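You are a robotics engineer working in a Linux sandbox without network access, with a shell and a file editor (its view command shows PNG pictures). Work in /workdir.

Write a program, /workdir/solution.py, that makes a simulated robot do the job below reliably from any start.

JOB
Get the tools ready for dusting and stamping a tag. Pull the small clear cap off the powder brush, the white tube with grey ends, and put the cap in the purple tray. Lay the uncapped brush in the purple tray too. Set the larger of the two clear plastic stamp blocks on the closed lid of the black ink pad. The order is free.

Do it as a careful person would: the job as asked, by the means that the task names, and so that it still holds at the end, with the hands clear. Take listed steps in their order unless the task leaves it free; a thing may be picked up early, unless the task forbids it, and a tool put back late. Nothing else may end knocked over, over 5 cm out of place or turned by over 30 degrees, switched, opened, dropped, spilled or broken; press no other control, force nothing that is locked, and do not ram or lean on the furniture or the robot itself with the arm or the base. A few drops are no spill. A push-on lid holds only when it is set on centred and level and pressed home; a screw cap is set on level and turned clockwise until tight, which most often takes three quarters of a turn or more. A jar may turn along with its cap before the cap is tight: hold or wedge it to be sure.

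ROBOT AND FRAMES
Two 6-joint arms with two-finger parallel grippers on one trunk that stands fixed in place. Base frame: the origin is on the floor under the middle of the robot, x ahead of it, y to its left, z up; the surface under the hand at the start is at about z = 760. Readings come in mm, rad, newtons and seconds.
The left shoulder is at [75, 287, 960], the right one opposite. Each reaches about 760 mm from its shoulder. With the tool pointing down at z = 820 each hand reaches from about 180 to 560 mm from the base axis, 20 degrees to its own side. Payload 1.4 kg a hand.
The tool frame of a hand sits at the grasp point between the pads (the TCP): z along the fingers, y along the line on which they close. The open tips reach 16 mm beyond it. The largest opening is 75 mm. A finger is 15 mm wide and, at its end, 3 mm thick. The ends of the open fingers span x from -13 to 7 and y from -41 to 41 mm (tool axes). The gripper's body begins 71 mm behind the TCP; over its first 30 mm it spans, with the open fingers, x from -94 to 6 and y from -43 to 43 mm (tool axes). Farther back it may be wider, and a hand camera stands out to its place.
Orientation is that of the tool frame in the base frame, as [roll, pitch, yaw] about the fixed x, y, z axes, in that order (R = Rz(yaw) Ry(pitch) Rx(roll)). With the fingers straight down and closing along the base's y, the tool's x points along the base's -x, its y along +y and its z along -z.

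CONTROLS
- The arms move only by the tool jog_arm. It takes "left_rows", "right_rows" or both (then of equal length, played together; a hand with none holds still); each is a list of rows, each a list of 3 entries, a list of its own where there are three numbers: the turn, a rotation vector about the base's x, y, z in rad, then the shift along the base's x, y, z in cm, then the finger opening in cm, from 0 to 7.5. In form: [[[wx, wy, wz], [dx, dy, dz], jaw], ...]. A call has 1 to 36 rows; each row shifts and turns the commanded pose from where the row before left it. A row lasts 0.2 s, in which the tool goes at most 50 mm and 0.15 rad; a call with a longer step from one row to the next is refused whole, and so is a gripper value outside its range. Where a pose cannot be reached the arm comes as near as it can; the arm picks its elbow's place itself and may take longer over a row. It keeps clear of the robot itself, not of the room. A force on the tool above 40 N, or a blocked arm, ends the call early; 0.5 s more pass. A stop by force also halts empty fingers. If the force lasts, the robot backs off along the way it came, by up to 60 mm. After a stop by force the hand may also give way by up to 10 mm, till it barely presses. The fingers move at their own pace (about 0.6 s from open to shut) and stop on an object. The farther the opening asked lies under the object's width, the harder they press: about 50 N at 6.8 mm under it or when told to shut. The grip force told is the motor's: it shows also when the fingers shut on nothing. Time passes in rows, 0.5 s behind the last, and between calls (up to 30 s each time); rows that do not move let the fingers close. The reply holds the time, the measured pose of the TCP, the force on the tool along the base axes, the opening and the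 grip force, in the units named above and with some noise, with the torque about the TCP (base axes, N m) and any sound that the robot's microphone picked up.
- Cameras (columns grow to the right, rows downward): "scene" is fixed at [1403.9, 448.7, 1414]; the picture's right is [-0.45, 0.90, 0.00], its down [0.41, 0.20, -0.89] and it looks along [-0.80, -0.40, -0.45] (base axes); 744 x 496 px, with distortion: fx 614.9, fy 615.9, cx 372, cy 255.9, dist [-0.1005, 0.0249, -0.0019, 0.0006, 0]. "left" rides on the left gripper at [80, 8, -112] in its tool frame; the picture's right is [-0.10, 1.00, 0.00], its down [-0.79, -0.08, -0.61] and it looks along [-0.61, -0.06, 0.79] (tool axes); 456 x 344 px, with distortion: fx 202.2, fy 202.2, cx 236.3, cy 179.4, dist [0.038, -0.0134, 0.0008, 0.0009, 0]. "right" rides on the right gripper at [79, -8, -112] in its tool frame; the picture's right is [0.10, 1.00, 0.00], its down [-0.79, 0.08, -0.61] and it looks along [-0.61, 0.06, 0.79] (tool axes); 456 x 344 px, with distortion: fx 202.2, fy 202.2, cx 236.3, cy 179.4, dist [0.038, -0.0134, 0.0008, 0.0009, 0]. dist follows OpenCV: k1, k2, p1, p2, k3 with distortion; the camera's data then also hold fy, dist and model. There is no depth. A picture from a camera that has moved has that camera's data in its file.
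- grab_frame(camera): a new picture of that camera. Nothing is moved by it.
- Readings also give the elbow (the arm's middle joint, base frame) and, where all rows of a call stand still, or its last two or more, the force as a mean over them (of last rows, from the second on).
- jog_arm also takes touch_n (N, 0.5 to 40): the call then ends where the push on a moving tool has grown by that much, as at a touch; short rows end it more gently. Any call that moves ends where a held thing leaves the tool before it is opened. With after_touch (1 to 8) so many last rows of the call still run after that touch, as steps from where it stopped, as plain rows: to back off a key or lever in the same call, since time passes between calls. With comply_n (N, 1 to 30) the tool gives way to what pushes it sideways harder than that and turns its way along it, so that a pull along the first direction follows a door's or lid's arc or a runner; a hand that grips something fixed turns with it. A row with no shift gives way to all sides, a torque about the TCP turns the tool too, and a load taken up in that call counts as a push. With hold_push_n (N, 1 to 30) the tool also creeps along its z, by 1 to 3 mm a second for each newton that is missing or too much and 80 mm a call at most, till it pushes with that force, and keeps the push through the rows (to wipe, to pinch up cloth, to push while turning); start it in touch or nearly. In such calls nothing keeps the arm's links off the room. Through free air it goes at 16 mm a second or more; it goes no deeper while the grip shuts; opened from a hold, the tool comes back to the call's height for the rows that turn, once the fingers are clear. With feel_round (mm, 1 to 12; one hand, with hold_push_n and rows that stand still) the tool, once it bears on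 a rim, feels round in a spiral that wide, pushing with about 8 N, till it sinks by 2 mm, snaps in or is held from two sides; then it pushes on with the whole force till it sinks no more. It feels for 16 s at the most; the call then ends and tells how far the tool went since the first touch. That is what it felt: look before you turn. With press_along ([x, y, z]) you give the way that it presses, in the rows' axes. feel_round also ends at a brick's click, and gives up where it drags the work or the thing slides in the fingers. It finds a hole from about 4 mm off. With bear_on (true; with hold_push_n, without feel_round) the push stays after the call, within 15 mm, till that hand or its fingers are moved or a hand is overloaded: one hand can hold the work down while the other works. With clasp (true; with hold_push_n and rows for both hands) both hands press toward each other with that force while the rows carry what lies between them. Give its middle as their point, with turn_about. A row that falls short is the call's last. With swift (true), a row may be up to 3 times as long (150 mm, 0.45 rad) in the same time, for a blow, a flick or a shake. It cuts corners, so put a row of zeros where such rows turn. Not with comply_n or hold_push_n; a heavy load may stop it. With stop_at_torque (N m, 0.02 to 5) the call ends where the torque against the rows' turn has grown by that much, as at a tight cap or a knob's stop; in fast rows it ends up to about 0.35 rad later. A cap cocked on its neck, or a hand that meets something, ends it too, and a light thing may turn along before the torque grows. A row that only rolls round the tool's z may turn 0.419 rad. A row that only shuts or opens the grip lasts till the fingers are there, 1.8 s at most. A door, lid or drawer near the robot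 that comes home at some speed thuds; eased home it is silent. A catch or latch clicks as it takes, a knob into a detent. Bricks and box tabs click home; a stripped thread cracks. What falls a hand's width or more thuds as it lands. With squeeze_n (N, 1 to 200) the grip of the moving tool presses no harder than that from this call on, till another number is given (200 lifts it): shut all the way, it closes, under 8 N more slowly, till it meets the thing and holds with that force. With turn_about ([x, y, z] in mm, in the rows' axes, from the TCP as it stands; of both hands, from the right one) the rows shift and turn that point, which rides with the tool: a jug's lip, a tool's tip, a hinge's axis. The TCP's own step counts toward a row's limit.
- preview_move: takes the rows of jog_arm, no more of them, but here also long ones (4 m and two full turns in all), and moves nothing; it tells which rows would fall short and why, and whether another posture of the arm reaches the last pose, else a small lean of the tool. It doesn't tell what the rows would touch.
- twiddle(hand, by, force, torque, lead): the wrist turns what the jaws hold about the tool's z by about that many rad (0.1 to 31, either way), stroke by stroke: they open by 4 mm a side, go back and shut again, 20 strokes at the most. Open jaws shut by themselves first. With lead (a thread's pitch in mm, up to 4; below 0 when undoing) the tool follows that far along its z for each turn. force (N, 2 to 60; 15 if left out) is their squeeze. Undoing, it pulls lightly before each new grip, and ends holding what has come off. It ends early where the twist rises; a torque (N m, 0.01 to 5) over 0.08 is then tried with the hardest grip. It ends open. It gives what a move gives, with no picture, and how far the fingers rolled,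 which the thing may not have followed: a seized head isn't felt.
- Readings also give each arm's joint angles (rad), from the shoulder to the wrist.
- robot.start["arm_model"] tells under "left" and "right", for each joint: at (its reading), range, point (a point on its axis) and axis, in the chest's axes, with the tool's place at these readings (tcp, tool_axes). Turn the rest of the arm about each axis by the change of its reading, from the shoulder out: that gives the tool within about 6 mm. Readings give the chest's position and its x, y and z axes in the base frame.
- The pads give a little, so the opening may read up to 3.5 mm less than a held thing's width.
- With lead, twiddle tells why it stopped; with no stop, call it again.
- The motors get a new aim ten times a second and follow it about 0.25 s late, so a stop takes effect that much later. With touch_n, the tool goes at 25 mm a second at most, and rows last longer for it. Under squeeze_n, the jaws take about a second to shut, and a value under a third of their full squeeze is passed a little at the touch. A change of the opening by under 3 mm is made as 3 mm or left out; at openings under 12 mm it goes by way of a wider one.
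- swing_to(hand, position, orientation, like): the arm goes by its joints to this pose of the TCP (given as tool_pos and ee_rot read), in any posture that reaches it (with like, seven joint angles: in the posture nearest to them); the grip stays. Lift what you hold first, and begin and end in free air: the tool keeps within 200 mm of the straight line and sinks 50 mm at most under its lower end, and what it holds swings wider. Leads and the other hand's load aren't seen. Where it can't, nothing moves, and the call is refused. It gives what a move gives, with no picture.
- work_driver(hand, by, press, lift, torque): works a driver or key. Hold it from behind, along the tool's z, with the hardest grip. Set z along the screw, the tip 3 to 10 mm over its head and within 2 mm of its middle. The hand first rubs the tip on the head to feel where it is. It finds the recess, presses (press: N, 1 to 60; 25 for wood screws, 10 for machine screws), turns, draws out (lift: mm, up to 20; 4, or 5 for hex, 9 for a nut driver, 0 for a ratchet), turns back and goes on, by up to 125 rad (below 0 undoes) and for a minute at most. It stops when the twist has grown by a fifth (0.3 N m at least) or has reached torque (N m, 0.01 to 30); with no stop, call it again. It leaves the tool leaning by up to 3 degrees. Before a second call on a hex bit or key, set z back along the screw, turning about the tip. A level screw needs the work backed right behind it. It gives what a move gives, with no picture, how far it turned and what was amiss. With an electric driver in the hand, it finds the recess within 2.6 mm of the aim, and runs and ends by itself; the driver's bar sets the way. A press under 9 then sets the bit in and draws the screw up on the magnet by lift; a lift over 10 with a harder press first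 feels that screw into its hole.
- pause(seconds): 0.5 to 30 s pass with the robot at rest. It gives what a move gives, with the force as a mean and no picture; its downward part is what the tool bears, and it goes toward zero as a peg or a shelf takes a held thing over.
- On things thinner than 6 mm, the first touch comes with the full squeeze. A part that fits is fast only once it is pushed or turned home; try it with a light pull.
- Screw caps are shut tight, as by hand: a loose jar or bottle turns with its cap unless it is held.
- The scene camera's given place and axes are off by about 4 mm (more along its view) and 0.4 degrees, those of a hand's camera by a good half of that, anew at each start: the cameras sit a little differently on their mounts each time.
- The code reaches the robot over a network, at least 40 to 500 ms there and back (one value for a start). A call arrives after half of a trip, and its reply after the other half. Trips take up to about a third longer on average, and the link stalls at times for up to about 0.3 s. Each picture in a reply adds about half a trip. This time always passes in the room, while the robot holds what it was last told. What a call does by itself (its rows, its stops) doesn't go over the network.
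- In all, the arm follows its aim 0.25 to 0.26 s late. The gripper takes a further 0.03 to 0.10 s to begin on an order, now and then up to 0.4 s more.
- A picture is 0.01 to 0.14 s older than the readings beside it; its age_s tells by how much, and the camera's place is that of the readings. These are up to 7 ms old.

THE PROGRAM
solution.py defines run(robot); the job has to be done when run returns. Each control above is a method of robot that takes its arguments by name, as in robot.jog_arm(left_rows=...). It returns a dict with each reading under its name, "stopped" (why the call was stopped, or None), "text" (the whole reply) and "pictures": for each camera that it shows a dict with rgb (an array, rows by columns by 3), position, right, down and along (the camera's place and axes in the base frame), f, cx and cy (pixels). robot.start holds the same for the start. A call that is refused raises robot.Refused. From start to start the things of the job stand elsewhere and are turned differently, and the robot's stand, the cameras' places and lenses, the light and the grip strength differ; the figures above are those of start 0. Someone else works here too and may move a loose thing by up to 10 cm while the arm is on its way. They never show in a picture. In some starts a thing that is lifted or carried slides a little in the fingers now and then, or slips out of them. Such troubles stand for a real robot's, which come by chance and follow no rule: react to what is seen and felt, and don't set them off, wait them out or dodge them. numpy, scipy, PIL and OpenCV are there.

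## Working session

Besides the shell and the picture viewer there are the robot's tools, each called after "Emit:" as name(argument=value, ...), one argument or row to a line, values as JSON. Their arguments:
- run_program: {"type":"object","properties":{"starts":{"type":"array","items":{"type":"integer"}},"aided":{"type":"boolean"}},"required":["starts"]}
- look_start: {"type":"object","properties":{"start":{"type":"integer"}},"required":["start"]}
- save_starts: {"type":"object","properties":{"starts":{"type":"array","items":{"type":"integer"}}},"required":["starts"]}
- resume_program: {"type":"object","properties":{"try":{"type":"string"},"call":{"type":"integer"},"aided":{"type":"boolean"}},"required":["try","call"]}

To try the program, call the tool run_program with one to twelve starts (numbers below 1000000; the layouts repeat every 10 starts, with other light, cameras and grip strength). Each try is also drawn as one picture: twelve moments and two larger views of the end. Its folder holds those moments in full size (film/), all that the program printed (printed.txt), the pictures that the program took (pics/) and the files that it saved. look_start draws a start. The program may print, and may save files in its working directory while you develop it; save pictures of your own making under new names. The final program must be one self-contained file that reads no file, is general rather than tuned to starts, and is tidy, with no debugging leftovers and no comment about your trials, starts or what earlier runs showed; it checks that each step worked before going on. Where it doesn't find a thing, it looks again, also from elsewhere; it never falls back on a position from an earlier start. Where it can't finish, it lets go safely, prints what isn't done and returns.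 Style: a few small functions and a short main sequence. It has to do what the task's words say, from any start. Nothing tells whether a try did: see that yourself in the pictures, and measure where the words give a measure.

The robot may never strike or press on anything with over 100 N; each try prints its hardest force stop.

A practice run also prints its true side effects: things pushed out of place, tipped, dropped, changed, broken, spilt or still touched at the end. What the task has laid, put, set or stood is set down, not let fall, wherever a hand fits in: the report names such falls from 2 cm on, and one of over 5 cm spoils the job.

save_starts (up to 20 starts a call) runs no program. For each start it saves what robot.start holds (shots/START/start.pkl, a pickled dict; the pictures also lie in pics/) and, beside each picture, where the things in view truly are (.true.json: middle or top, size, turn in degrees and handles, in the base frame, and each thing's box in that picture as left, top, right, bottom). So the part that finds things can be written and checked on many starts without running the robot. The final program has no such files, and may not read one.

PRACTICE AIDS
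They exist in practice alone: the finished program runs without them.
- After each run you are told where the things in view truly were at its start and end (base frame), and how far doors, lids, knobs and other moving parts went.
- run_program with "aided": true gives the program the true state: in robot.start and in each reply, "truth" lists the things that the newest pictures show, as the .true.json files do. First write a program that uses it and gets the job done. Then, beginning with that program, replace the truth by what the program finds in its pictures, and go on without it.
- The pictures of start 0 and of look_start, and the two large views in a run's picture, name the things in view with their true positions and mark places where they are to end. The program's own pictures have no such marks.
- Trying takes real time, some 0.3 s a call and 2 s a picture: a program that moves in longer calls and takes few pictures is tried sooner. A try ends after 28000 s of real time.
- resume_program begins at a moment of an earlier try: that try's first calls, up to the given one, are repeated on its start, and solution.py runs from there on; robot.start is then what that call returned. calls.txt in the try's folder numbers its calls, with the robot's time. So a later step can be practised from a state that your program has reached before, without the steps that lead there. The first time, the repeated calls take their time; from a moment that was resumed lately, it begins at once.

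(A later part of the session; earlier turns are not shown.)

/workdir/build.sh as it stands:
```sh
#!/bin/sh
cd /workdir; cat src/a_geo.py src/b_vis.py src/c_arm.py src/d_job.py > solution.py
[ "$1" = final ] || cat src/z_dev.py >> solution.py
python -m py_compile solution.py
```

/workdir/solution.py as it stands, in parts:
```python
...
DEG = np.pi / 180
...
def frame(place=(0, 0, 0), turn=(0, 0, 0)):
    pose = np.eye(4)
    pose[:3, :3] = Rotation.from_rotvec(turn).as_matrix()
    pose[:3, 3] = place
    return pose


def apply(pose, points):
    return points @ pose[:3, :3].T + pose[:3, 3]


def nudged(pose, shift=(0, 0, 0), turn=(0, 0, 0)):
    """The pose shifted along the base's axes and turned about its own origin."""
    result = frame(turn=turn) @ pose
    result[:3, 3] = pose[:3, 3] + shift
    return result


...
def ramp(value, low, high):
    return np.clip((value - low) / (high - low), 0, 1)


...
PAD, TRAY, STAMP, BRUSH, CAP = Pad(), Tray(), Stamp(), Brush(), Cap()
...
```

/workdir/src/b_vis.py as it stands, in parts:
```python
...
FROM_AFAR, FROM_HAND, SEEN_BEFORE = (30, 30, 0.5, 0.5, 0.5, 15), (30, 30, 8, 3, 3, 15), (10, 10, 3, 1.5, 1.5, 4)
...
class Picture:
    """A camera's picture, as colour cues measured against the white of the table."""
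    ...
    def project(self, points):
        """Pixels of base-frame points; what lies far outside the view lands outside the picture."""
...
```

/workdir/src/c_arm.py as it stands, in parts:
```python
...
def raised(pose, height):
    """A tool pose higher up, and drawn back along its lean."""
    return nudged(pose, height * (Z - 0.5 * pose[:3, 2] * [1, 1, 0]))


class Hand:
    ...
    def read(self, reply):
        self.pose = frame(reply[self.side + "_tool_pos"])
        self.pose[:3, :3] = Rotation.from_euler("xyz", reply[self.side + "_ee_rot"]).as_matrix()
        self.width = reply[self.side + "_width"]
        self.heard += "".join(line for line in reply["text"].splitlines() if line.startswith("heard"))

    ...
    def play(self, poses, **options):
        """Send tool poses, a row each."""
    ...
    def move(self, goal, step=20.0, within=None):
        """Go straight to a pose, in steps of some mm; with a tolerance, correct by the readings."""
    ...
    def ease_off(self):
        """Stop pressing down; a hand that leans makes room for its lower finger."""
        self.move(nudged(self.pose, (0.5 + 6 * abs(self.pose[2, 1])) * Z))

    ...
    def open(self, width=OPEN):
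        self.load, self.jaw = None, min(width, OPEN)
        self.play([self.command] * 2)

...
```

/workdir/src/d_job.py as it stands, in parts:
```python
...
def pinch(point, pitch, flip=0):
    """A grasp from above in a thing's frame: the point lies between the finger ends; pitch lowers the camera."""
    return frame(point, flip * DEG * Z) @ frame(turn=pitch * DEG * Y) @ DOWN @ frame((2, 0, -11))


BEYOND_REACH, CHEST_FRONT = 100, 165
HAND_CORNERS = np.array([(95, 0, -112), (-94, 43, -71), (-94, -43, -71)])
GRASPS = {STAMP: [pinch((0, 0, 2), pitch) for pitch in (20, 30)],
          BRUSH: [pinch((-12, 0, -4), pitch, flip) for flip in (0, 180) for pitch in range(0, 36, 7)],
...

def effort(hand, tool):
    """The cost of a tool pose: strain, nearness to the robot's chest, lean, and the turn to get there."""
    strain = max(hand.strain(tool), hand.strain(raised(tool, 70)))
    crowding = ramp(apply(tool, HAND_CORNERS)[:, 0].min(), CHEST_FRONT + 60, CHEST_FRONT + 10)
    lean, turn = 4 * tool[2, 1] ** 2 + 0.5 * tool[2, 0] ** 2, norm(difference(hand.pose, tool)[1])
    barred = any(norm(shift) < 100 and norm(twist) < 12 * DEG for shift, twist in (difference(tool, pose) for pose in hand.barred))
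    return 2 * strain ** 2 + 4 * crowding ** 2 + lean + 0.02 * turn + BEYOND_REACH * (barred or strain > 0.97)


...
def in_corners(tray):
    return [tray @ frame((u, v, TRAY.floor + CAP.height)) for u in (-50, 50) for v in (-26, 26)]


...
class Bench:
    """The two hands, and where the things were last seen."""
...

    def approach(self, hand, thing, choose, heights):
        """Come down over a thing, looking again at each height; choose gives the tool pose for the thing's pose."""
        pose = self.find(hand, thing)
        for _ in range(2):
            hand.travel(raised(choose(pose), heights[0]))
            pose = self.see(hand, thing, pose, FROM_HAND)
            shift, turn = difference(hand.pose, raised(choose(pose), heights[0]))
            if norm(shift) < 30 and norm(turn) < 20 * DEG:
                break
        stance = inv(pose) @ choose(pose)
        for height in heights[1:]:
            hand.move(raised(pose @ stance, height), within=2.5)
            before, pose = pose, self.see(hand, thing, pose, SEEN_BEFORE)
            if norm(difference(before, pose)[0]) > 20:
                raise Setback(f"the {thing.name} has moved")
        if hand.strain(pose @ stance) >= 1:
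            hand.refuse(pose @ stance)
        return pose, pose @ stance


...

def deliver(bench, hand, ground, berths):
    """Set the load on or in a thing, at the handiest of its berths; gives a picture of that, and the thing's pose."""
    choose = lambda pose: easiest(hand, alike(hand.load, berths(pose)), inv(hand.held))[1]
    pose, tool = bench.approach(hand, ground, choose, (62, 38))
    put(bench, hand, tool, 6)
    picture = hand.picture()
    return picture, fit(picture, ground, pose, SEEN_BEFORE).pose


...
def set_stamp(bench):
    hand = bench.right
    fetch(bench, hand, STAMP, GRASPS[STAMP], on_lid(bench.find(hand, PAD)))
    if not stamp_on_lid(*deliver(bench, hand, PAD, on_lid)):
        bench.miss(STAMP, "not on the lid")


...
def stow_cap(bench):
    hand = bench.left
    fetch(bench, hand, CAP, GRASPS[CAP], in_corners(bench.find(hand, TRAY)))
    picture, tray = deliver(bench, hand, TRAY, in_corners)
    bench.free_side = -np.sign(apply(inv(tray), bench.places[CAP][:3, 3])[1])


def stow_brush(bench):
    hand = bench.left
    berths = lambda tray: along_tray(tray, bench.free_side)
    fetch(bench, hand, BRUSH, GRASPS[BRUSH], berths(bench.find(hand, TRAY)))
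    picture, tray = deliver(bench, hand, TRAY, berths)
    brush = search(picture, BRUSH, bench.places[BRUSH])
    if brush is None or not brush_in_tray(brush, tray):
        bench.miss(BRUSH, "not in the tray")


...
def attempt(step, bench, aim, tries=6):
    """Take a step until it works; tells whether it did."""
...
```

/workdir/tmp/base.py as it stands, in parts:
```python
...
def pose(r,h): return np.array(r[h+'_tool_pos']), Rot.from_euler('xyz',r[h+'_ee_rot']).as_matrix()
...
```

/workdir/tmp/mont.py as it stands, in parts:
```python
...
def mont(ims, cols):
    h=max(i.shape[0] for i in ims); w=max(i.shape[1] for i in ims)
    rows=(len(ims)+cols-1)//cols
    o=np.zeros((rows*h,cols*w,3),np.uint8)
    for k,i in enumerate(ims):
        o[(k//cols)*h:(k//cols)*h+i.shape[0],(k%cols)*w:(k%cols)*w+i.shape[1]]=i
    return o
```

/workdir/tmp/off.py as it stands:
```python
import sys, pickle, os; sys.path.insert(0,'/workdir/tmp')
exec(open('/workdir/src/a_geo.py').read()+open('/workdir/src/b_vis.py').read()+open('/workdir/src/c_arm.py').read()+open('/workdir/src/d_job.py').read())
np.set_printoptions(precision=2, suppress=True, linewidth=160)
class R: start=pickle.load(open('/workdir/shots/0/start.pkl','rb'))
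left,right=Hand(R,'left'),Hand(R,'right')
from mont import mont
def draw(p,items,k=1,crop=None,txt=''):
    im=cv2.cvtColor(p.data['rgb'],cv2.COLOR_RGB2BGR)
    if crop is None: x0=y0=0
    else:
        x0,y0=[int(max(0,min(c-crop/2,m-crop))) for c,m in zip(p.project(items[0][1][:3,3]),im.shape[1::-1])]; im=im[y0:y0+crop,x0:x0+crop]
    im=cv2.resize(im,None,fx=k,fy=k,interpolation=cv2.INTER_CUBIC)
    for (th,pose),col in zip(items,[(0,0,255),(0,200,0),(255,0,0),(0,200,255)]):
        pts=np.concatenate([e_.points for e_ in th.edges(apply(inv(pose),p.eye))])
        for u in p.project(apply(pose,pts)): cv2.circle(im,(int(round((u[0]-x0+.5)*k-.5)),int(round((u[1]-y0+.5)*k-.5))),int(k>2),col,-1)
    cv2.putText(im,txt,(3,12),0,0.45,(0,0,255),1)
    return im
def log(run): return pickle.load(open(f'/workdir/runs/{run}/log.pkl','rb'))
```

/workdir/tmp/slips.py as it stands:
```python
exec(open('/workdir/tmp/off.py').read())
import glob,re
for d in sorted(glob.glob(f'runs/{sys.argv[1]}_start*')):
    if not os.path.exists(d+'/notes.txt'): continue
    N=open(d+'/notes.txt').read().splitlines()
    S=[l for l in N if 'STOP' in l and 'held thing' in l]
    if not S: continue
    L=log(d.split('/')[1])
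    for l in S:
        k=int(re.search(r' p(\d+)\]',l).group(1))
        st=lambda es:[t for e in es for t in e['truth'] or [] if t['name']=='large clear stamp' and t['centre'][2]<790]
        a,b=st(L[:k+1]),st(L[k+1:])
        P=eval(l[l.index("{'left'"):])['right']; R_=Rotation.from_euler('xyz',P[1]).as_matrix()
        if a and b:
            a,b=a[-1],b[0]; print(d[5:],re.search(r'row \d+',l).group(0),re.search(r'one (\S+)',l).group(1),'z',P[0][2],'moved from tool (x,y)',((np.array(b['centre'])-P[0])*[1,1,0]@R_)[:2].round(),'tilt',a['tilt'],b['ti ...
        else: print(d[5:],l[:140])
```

```bash
cd /workdir && python - <<'E'
s=open('src/d_job.py').read()
def rep(a,b):
    global s
    assert s.count(a)==1,(a,s.count(a)); s=s.replace(a,b)
rep('''BEYOND_REACH, CHEST_FRONT = 100, 165
HAND_CORNERS = np.array([(95, 0, -112), (-94, 43, -71), (-94, -43, -71)])
GRASPS = {STAMP: [pinch((0, 0, 2), pitch) for pitch in (20, 30)],''','''BEYOND_REACH, CHEST_FRONT, CHEST_TOP = 100, 165, 850
HAND_CORNERS = np.array([(73, 0, -112), (-75, 42, -59), (-75, -42, -59), (-10, 42, -29), (-10, -42, -29)])
GRASPS = {STAMP: [pinch((0, 0, pitch / 10), pitch) for pitch in (0, 10, 20, 30)],''')
rep('''def effort(hand, tool):
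    """The cost of a tool pose: strain, nearness to the robot's chest, lean, and the turn to get there."""
    strain = max(hand.strain(tool), hand.strain(raised(tool, 70)))
    crowding = ramp(apply(tool, HAND_CORNERS)[:, 0].min(), CHEST_FRONT + 60, CHEST_FRONT + 10)
''','''def crowding(tool):
    """From 0 to 1, how near the hand comes to the robot's chest, or its camera to looking past it."""
    x, _, z = apply(tool, HAND_CORNERS).T
    gap = np.hypot(np.maximum(x - CHEST_FRONT, 0), np.maximum(z - CHEST_TOP, 0)).min()
    return max(ramp(gap, 60, 25), ramp(x[0] - CHEST_FRONT, 25, -15))


def effort(hand, tool):
    """The cost of a tool pose: strain, crowding, lean, and the turn to get there."""
    strain = max(hand.strain(tool), hand.strain(raised(tool, 70)))
''')
rep("4 * crowding ** 2","4 * crowding(tool) ** 2")
rep('''    return [tray @ frame((u, v, TRAY.floor + CAP.height)) for u in (-50, 50) for v in (-26, 26)]
''','''    """The cap's poses in the tray; it may lean toward the robot, for reach."""
    corners = [tray @ frame((u, v, TRAY.floor + CAP.height)) for u in (-50, 50) for v in (-26, 26)]
    return [nudged(corner, turn=-lean * DEG * Y) for corner in corners for lean in (0, 8, 16)]
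''')
rep("def deliver(bench, hand, ground, berths):","def deliver(bench, hand, ground, berths, heights):")
rep("choose, (62, 38))","choose, heights)")
rep("deliver(bench, hand, PAD, on_lid)","deliver(bench, hand, PAD, on_lid, (30, 20))")
rep("deliver(bench, hand, TRAY, in_corners)","deliver(bench, hand, TRAY, in_corners, (55, 35))")
rep("deliver(bench, hand, TRAY, berths)","deliver(bench, hand, TRAY, berths, (60, 38))")
open('src/d_job.py','w').write(s)
s=open('src/c_arm.py').read()
rep("self.move(nudged(self.pose, (0.5 + 6 * abs(self.pose[2, 1])) * Z))","self.play([nudged(self.pose, (3 + 10 * abs(self.pose[2, 1])) * Z)])")
open('src/c_arm.py','w').write(s)
s=open('src/z_dev.py').read()
s+='''
def _run(robot):
    bench = Bench(robot)
    attempt(Bench.survey, bench, "look")
    attempt(set_stamp, bench, "stamp")
    attempt(free_hands, bench, "free")
'''
open('tmp/z_stamp.py','w').write(s)
E
./build.sh final; cat tmp/z_stamp.py >> solution.py
```

```text
(no output)
```

Emit:
run_program(
  starts=[12,13,17,2,24],
  aided=true,
)

```text
start 12: the program ran to its end; ended at 86 s after 56 calls; force stops 0; side effects: none; picture: runs/018_start12/film.png
truly, at the start (base frame, mm): anti-static powder brush middle [542.0, -137.0, 776.0], turned -143.0 degrees; powder tray top [636.0, 232.0, 763.0], turned 42.0 degrees; large clear stamp middle [397.0, -76.0, 766.0], turned 100.0 degrees; ink pad lid middle [361.0, -191.0, 772.0], turned -135.0 degrees; gel pen middle [233.0, -621.0, 764.0], turned -137.0 degrees; gel pen middle [296.0, -704.0, 764.0], turned -128.0 degrees; heat tool cord middle [470.0, -616.0, 768.0]; card strip middle [106.0, -672.0, 760.0], turned -132.0 degrees; card strip middle [152.0, -718.0, 760.0], turned -137.0 degrees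; watermark ink pad middle [361.0, -191.0, 767.0], turned -135.0 degrees; tweezer arm middle [560.0, -485.0, 768.0], turned to -0.0 degrees (shut 0.0, open 4.0); cross-lock tweezers middle [577.0, -493.0, 770.0], turned -51.0 degrees; heat tool middle [610.0, -397.0, 792.0], turned -35.0 degrees; heat tool switch middle [602.0, -357.0, 792.0], turned to -0.0 degrees (shut 0.0, open -22.0); punch lever middle [318.0, -855.0, 818.0], turned to -0.0 degrees (shut 0.0, open 18.0); circle punch middle [317.0, -854.0, 785.0], turned 135.0 degrees
truly, at the end (base frame, mm): anti-static powder brush middle [542.0, -137.0, 776.0], turned -143.0 degrees; powder tray top [636.0, 232.0, 763.0], turned 42.0 degrees; large clear stamp middle [358.0, -189.0, 784.0], turned 101.0 degrees; ink pad lid middle [361.0, -188.0, 772.0], turned -135.0 degrees; watermark ink pad middle [361.0, -188.0, 767.0], turned -135.0 degrees; gel pen middle [233.0, -621.0, 764.0], turned -137.0 degrees; tweezer arm middle [560.0, -485.0, 768.0], turned to -0.0 degrees (shut 0.0, open 4.0); heat tool cord middle [470.0, -616.0, 768.0]; cross-lock tweezers middle [577.0, -493.0, 770.0], turned -51.0 degrees; heat tool middle [610.0, -397.0, 792.0], turned -35.0 degrees; heat tool switch middle [602.0, -357.0, 792.0], turned to -0.0 degrees (shut 0.0, open -22.0); gel pen middle [296.0, -704.0, 764.0], turned -128.0 degrees; card strip middle [106.0, -672.0, 760.0], turned -132.0 degrees; brush cap middle [565.0, -187.0, 774.0], turned -143.0 degrees; card strip middle [152.0, -718.0, 760.0], turned -137.0 degrees; wire stand middle [663.0, -435.0, 773.0], turned to -0.0 degrees (shut 0.0, open 62.0)
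truly, parts that move: tweezer arm turns from 0 (shut) to 4 (open) degrees: -0 at the start, -0 to -0 on the way, -0 at the end; heat tool switch turns from 0 (shut) to -22 (open) degrees: -0 at the start, -0 to -0 on the way, -0 at the end; punch lever turns from 0 (shut) to 18 (open) degrees: -0 at the start, -0 to -0 on the way, -0 at the end; wire stand turns from 0 (shut) to 62 (open) degrees: -0 at the start, -0 to -0 on the way, -0 at the end; right powder box latch turns from 0 (shut) to 100 (open) degrees: -0 at the start, -0 to -0 on the way, -0 at the end; left powder box latch turns from 0 (shut) to 100 (open) degrees: -0 at the start, -0 to -0 on the way, -0 at the end
Setback while trying to stamp: the right hand stopped in row 4 (right hand): the held thing left the tool; the commanded pose is now the measured one

start 13: the program ran to its end; ended at 52 s after 36 calls; force stops 0; side effects: none; picture: runs/018_start13/film.png
truly, at the start (base frame, mm): anti-static powder brush middle [472.0, -137.0, 776.0], turned -143.0 degrees; powder tray top [532.0, 168.0, 763.0], turned -21.0 degrees; large clear stamp middle [369.0, 47.0, 766.0], turned -142.0 degrees; ink pad lid middle [290.0, -191.0, 772.0], turned -135.0 degrees; gel pen middle [162.0, -621.0, 764.0], turned -137.0 degrees; heat tool cord middle [399.0, -616.0, 768.0]; tweezer arm middle [489.0, -485.0, 768.0], turned to -0.0 degrees (shut 0.0, open 4.0); powder tray middle [532.0, 168.0, 770.0], turned -21.0 degrees; cross-lock tweezers middle [507.0, -493.0, 770.0], turned -51.0 degrees; gel pen middle [226.0, -704.0, 764.0], turned -128.0 degrees; heat tool middle [539.0, -397.0, 792.0], turned -35.0 degrees; heat tool switch middle [531.0, -357.0, 792.0],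 turned to -0.0 degrees (shut 0.0, open -22.0); watermark ink pad middle [290.0, -191.0, 767.0], turned -135.0 degrees; card strip middle [35.0, -672.0, 760.0], turned -132.0 degrees; card strip middle [81.0, -718.0, 760.0], turned -137.0 degrees; wire stand middle [593.0, -435.0, 773.0], turned to -0.0 degrees (shut 0.0, open 62.0)
truly, at the end (base frame, mm): anti-static powder brush middle [472.0, -137.0, 776.0], turned -143.0 degrees; powder tray top [532.0, 168.0, 763.0], turned -21.0 degrees; large clear stamp middle [284.0, -193.0, 784.0], turned -113.0 degrees; ink pad lid middle [290.0, -191.0, 772.0], turned -135.0 degrees; watermark ink pad middle [290.0, -191.0, 767.0], turned -135.0 degrees; tweezer arm middle [489.0, -485.0, 768.0], turned to -0.0 degrees (shut 0.0, open 4.0); heat tool middle [539.0, -397.0, 792.0], turned -35.0 degrees; heat tool switch middle [531.0, -357.0, 792.0], turned to -0.0 degrees (shut 0.0, open -22.0); cross-lock tweezers middle [507.0, -493.0, 770.0], turned -51.0 degrees; heat tool cord middle [399.0, -616.0, 768.0]; gel pen middle [162.0, -621.0, 764.0], turned -137.0 degrees; brush cap middle [494.0, -187.0, 774.0], turned -143.0 degrees; wire stand middle [593.0, -435.0, 773.0], turned to -0.0 degrees (shut 0.0, open 62.0); gel pen middle [226.0, -704.0, 764.0], turned -128.0 degrees; powder tray middle [532.0, 168.0, 770.0], turned -21.0 degrees; card strip middle [35.0, -672.0, 760.0], turned -132.0 degrees
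truly, parts that move: tweezer arm turns from 0 (shut) to 4 (open) degrees: -0 at the start, -0 to -0 on the way, -0 at the end; heat tool switch turns from 0 (shut) to -22 (open) degrees: -0 at the start, -0 to -0 on the way, -0 at the end; wire stand turns from 0 (shut) to 62 (open) degrees: -0 at the start, -0 to -0 on the way, -0 at the end; left powder box latch turns from 0 (shut) to 100 (open) degrees: -0 at the start, -0 to -0 on the way, -0 at the end; right powder box latch turns from 0 (shut) to 100 (open) degrees: -0 at the start, -0 to -0 on the way, -0 at the end

start 17: the program ran to its end; ended at 49 s after 39 calls; force stops 0; side effects: none; picture: runs/018_start17/film.png
truly, at the start (base frame, mm): anti-static powder brush middle [507.0, -172.0, 776.0], turned -143.0 degrees; powder tray top [655.0, 92.0, 763.0], turned -116.0 degrees; large clear stamp middle [237.0, -139.0, 766.0], turned 121.0 degrees; ink pad lid middle [325.0, -226.0, 772.0], turned -135.0 degrees; watermark ink pad middle [325.0, -226.0, 767.0], turned -135.0 degrees; brush cap middle [529.0, -222.0, 774.0], turned -143.0 degrees; heat tool switch middle [566.0, -392.0, 792.0], turned to -0.0 degrees (shut 0.0, open -22.0); heat tool middle [575.0, -432.0, 792.0], turned -35.0 degrees; cross-lock tweezers middle [542.0, -528.0, 770.0], turned -51.0 degrees; tweezer arm middle [525.0, -520.0, 768.0], turned to -0.0 degrees (shut 0.0, open 4.0); wire stand middle [628.0, -470.0, 773.0], turned to -0.0 degrees (shut 0.0, open 62.0); powder tray middle [655.0, 92.0, 770.0], turned -116.0 degrees
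truly, at the end (base frame, mm): anti-static powder brush middle [507.0, -172.0, 776.0], turned -143.0 degrees; powder tray top [655.0, 92.0, 763.0], turned -116.0 degrees; large clear stamp middle [322.0, -229.0, 784.0], turned 120.0 degrees; ink pad lid middle [325.0, -226.0, 772.0], turned -135.0 degrees; watermark ink pad middle [325.0, -226.0, 767.0], turned -135.0 degrees; heat tool switch middle [566.0, -392.0, 792.0], turned to -0.0 degrees (shut 0.0, open -22.0); heat tool middle [575.0, -432.0, 792.0], turned -35.0 degrees; tweezer arm middle [525.0, -520.0, 768.0], turned to -0.0 degrees (shut 0.0, open 4.0); gel pen middle [198.0, -656.0, 764.0], turned -137.0 degrees; cross-lock tweezers middle [542.0, -528.0, 770.0], turned -51.0 degrees; brush cap middle [529.0, -222.0, 774.0], turned -143.0 degrees; heat tool cord middle [434.0, -651.0, 768.0]; wire stand middle [628.0, -470.0, 773.0], turned to -0.0 degrees (shut 0.0, open 62.0); gel pen middle [261.0, -740.0, 764.0], turned -128.0 degrees; card strip middle [71.0, -707.0, 760.0], turned -132.0 degrees; card strip middle [117.0, -753.0, 760.0], turned -137.0 degrees
truly, parts that move: heat tool switch turns from 0 (shut) to -22 (open) degrees: -0 at the start, -0 to -0 on the way, -0 at the end; tweezer arm turns from 0 (shut) to 4 (open) degrees: -0 at the start, -0 to -0 on the way, -0 at the end; wire stand turns from 0 (shut) to 62 (open) degrees: -0 at the start, -0 to -0 on the way, -0 at the end; right powder box latch turns from 0 (shut) to 100 (open) degrees: -0 at the start, -0 to -0 on the way, -0 at the end

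start 2: the program ran to its end; ended at 45 s after 33 calls; force stops 0; side effects: none; picture: runs/018_start2/film.png
truly, at the start (base frame, mm): anti-static powder brush middle [542.0, -137.0, 776.0], turned -143.0 degrees; powder tray top [636.0, 232.0, 763.0], turned 42.0 degrees; large clear stamp middle [397.0, -76.0, 766.0], turned 100.0 degrees; ink pad lid middle [361.0, -191.0, 772.0], turned -135.0 degrees; gel pen middle [233.0, -621.0, 764.0], turned -137.0 degrees; gel pen middle [296.0, -704.0, 764.0], turned -128.0 degrees; heat tool cord middle [470.0, -616.0, 768.0]; watermark ink pad middle [361.0, -191.0, 767.0], turned -135.0 degrees; card strip middle [106.0, -672.0, 760.0], turned -132.0 degrees; card strip middle [152.0, -718.0, 760.0], turned -137.0 degrees; tweezer arm middle [560.0, -485.0, 768.0], turned to -0.0 degrees (shut 0.0, open 4.0); cross-lock tweezers middle [577.0, -493.0, 770.0], turned -51.0 degrees; heat tool middle [610.0, -397.0, 792.0], turned -35.0 degrees; heat tool switch middle [602.0, -357.0, 792.0], turned to -0.0 degrees (shut 0.0, open -22.0); punch lever middle [318.0, -855.0, 818.0], turned to -0.0 degrees (shut 0.0, open 18.0)
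truly, at the end (base frame, mm): anti-static powder brush middle [542.0, -137.0, 776.0], turned -143.0 degrees; powder tray top [636.0, 232.0, 763.0], turned 42.0 degrees; large clear stamp middle [357.0, -190.0, 784.0], turned 100.0 degrees; ink pad lid middle [361.0, -189.0, 772.0], turned -135.0 degrees; watermark ink pad middle [361.0, -189.0, 767.0], turned -135.0 degrees; gel pen middle [233.0, -621.0, 764.0], turned -137.0 degrees; tweezer arm middle [560.0, -485.0, 768.0], turned to -0.0 degrees (shut 0.0, open 4.0); heat tool cord middle [470.0, -616.0, 768.0]; cross-lock tweezers middle [577.0, -493.0, 770.0], turned -51.0 degrees; heat tool middle [610.0, -397.0, 792.0], turned -35.0 degrees; heat tool switch middle [602.0, -357.0, 792.0], turned to -0.0 degrees (shut 0.0, open -22.0); gel pen middle [296.0, -704.0, 764.0], turned -128.0 degrees; card strip middle [106.0, -672.0, 760.0], turned -132.0 degrees; brush cap middle [565.0, -187.0, 774.0], turned -143.0 degrees; card strip middle [152.0, -718.0, 760.0], turned -137.0 degrees; wire stand middle [663.0, -435.0, 773.0], turned to -0.0 degrees (shut 0.0, open 62.0)
truly, parts that move: tweezer arm turns from 0 (shut) to 4 (open) degrees: -0 at the start, -0 to -0 on the way, -0 at the end; heat tool switch turns from 0 (shut) to -22 (open) degrees: -0 at the start, -0 to -0 on the way, -0 at the end; punch lever turns from 0 (shut) to 18 (open) degrees: -0 at the start, -0 to -0 on the way, -0 at the end; wire stand turns from 0 (shut) to 62 (open) degrees: -0 at the start, -0 to -0 on the way, -0 at the end; right powder box latch turns from 0 (shut) to 100 (open) degrees: -0 at the start, -0 to -0 on the way, -0 at the end; left powder box latch turns from 0 (shut) to 100 (open) degrees: -0 at the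 start, -0 to -0 on the way, -0 at the end

start 24: the program ran to its end; ended at 66 s after 44 calls; force stops 0; side effects: none; picture: runs/018_start24/film.png
truly, at the start (base frame, mm): anti-static powder brush middle [542.0, -66.0, 776.0], turned -143.0 degrees; powder tray top [662.0, 228.0, 763.0], turned 59.0 degrees; large clear stamp middle [392.0, 82.0, 766.0], turned 131.0 degrees; ink pad lid middle [361.0, -120.0, 772.0], turned -135.0 degrees; watermark ink pad middle [361.0, -120.0, 767.0], turned -135.0 degrees; brush cap middle [565.0, -116.0, 774.0], turned -143.0 degrees; heat tool switch middle [602.0, -286.0, 792.0], turned to -0.0 degrees (shut 0.0, open -22.0); heat tool middle [610.0, -326.0, 792.0], turned -35.0 degrees; powder tray middle [662.0, 228.0, 770.0], turned 59.0 degrees; tweezer arm middle [560.0, -414.0, 768.0], turned to -0.0 degrees (shut 0.0, open 4.0); cross-lock tweezers middle [577.0, -422.0, 770.0], turned -51.0 degrees
truly, at the end (base frame, mm): anti-static powder brush middle [542.0, -66.0, 776.0], turned -143.0 degrees; powder tray top [662.0, 228.0, 763.0], turned 59.0 degrees; large clear stamp middle [360.0, -122.0, 784.0], turned 127.0 degrees; ink pad lid middle [361.0, -121.0, 772.0], turned -135.0 degrees; gel pen middle [233.0, -550.0, 764.0], turned -137.0 degrees; heat tool cord middle [470.0, -545.0, 768.0]; watermark ink pad middle [361.0, -121.0, 767.0], turned -135.0 degrees; gel pen middle [296.0, -634.0, 764.0], turned -128.0 degrees; card strip middle [106.0, -601.0, 760.0], turned -132.0 degrees; tweezer arm middle [560.0, -414.0, 768.0], turned to -0.0 degrees (shut 0.0, open 4.0); cross-lock tweezers middle [577.0, -422.0, 770.0], turned -51.0 degrees; card strip middle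 [152.0, -647.0, 760.0], turned -137.0 degrees; heat tool middle [610.0, -326.0, 792.0], turned -35.0 degrees; heat tool switch middle [602.0, -286.0, 792.0], turned to -0.0 degrees (shut 0.0, open -22.0); brush cap middle [565.0, -116.0, 774.0], turned -143.0 degrees; wire stand middle [663.0, -364.0, 773.0], turned to -0.0 degrees (shut 0.0, open 62.0)
truly, parts that move: heat tool switch turns from 0 (shut) to -22 (open) degrees: -0 at the start, -0 to -0 on the way, -0 at the end; tweezer arm turns from 0 (shut) to 4 (open) degrees: -0 at the start, -0 to -0 on the way, -0 at the end; wire stand turns from 0 (shut) to 62 (open) degrees: -0 at the start, -0 to -0 on the way, -0 at the end; left powder box latch turns from 0 (shut) to 100 (open) degrees: -0 at the start, -0 to -0 on the way, -0 at the end; right powder box latch turns from 0 (shut) to 100 (open) degrees: -0 at the start, -0 to -0 on the way, -0 at the end; punch lever turns from 0 (shut) to 18 (open) degrees: -0 at the start, -0 to -0 on the way, -0 at the end
```

```bash
cd /workdir && ./build.sh; python tmp/slips.py 018; for s in 12 13 17 2 24; do echo == $s; grep -v "search scene" runs/018_start$s/notes.txt | cut -d']' -f2- | cut -c1-130 | sed 's/search right large stamp/S/; s/search right ink pad/P/' ; done
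```

```text
018_start12 row 4 _run/set_stamp/fetch/pick/move z 821.9 moved from tool (x,y) [ 0. -3.] tilt 0 0
== 12
 S [401. -71. 765.] 0.67 [16.6 11.7 -2. ]
 S [401. -74. 766.] 0.77 [ 0.7 -2.3  1. ]
 S [400. -74. 767.] 0.85 [-1.  -0.8  0.9]
 pregrip right lag [2.8 0.6 6.5] strain 0.00 pitch/roll [1. 4.] in tool [-2.6  0.5 11.8]
 grip right large stamp 60.0
 STOP jog_arm stopped in row 4 (right hand): the held thing left the tool; the commanded pose is now the measured one _run/set_sta
 SETBACK the right hand stopped in row 4 (right hand): the held thing left the tool; the commanded pose is now the measured one _r
 S [406. -72. 766.] 0.91 
 S [400. -76. 767.] 0.72 [-5.5 -3.8  0.1]
 S [400. -74. 767.] 0.83 [-0.6  1.7  0.5]
 S [399. -74. 767.] 0.85 [-0.4  0.5 -0.1]
 pregrip right lag [2.  0.2 5.7] strain 0.00 pitch/roll [ 0. -0.] in tool [-4.   0.4 10.5]
 grip right large stamp 59.5
 P [ 364. -188.  765.] 0.94 [14.3  9.7 -3.1]
 P [ 364. -187.  765.] 0.87 [-0.2  0.7 -0.4]
 touch right [(4.9, 0.9), (3.9, 0.6), (3.5, 2.0)] lag 9.1 strain 0.00 [-0.9  1.1  3.5]
== 13
 S [368.  52. 765.] 0.41 [-5.   2.6 -1.3]
 S [367.  52. 765.] 0.83 [-0.5 -0.3  0.1]
 S [366.  51. 765.] 0.93 [-1.3 -0.5  0.3]
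 S [368.  50. 765.] 0.95 [ 2.3 -1.6 -0.5]
 pregrip right lag [ 0.3  5.2 10.4] strain 0.00 pitch/roll [-11.   0.] in tool [-0.5 -1.  13.8]
 grip right large stamp 59.5
 P [ 293. -184.  761.] 0.86 [-5.   1.9 -7.1]
 P [ 285. -189.  764.] 0.96 [-7.3 -4.4  2.3]
 P [ 287. -190.  764.] 0.89 [ 1.6 -1.   0.7]
 touch right [(4.8, 1.5), (4.5, 7.0), (3.7, 10.6)] lag 9.0 strain 0.00 [-1.  -0.8  3.7]
== 17
 S [ 240. -139.  763.] 0.74 [-1.2  3.6 -4. ]
 S [ 241. -138.  763.] 0.85 [1.7 1.4 0.1]
 S [ 241. -138.  763.] 0.84 [-0.3 -0.2 -0. ]
 pregrip right lag [-2.7 -2.  -1.3] strain 0.00 pitch/roll [2. 0.] in tool [-7.5 -0.5 16.2]
 grip right large stamp 61.5
 P [ 328. -226.  761.] 0.93 [-2.9 -2.3 -7.6]
 P [ 329. -226.  760.] 0.91 [ 0.9  0.7 -0.4]
 touch right [(4.5, 1.8), (3.7, 2.1), (3.5, 7.0)] lag 7.9 strain 0.00 [-1.   0.2  3.5]
== 2
 S [397. -71. 767.] 0.54 [-8.3  0.   0.1]
 S [396. -71. 767.] 0.76 [-0.6  0.1  0.5]
 S [396. -71. 767.] 0.88 [ 0.  -0.1 -0. ]
 pregrip right lag [1.3 1.2 5.4] strain 0.00 pitch/roll [-1. -1.] in tool [-3.6 -0.1 10.7]
 grip right large stamp 60.2
 P [ 361. -189.  767.] 0.98 [-13.1  -6.9  -1.5]
 P [ 360. -189.  768.] 0.93 [-1.2 -0.7  0.7]
 touch right [(5.3, 1.9), (1.8, 1.1), (0.6, 6.1), (0.4, 8.3)] lag 8.3 strain 0.00 [-0.9  1.3  0.4]
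== 24
 S [397. 105. 771.] 0.73 [17.6 38.2  4.8]
 S [398. 106. 775.] 0.81 [0.5 1.5 3.2]
 S [397. 108. 774.] 0.95 [-0.5  1.6 -0.3]
 S [393. 109. 773.] 0.95 [-4.3  1.6 -1.6]
 pregrip right lag [ 0.6  0.  -1. ] strain 0.00 pitch/roll [-25.  -2.] in tool [ 0.1  0.5 17.8]
 grip right large stamp 59.7
 P [ 370. -105.  771.] 0.84 [21.4 31.   2.9]
 P [ 368. -101.  769.] 0.93 [-1.5  4.  -2. ]
 P [ 367. -101.  770.] 0.94 [-1.1  0.2  0.2]
 touch right [(5.6, 2.6), (2.5, 1.1), (-0.0, 5.2), (-0.1, 3.7)] lag 8.1 strain 0.00 [ 0.   0.9 -0.1]
```

```bash
cd /workdir && cat > tmp/a.py <<'E'
exec(open('/workdir/tmp/off.py').read())
ims=[];ims2=[]
for run,i in (('018_start12',1),('018_start13',1),('018_start2',1),('018_start17',1),('016_start17',11),('018_start24',1)):
    e=log(run)[i]; p=Picture(e['data'],480,FROM_HAND); pose=e['result'][0][2]
    u=tuple(map(float,p.project(pose[:3,3])))
    im=draw(p,[(STAMP,pose)],2,130,f'{run} {e["result"][0][3]:.2f}'); ims.append(im)
    g=cv2.getRectSubPix(p.glass.astype(np.float32),(130,130),u); ims2.append(cv2.cvtColor(cv2.resize(np.clip(g*100+100,0,255).astype(np.uint8),None,fx=2,fy=2),cv2.COLOR_GRAY2BGR))
cv2.imwrite('tmp/m0.png',mont(ims+ims2,6))
E
rm -f tmp/m0.png; python tmp/a.py
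```

```text
(no output)
```

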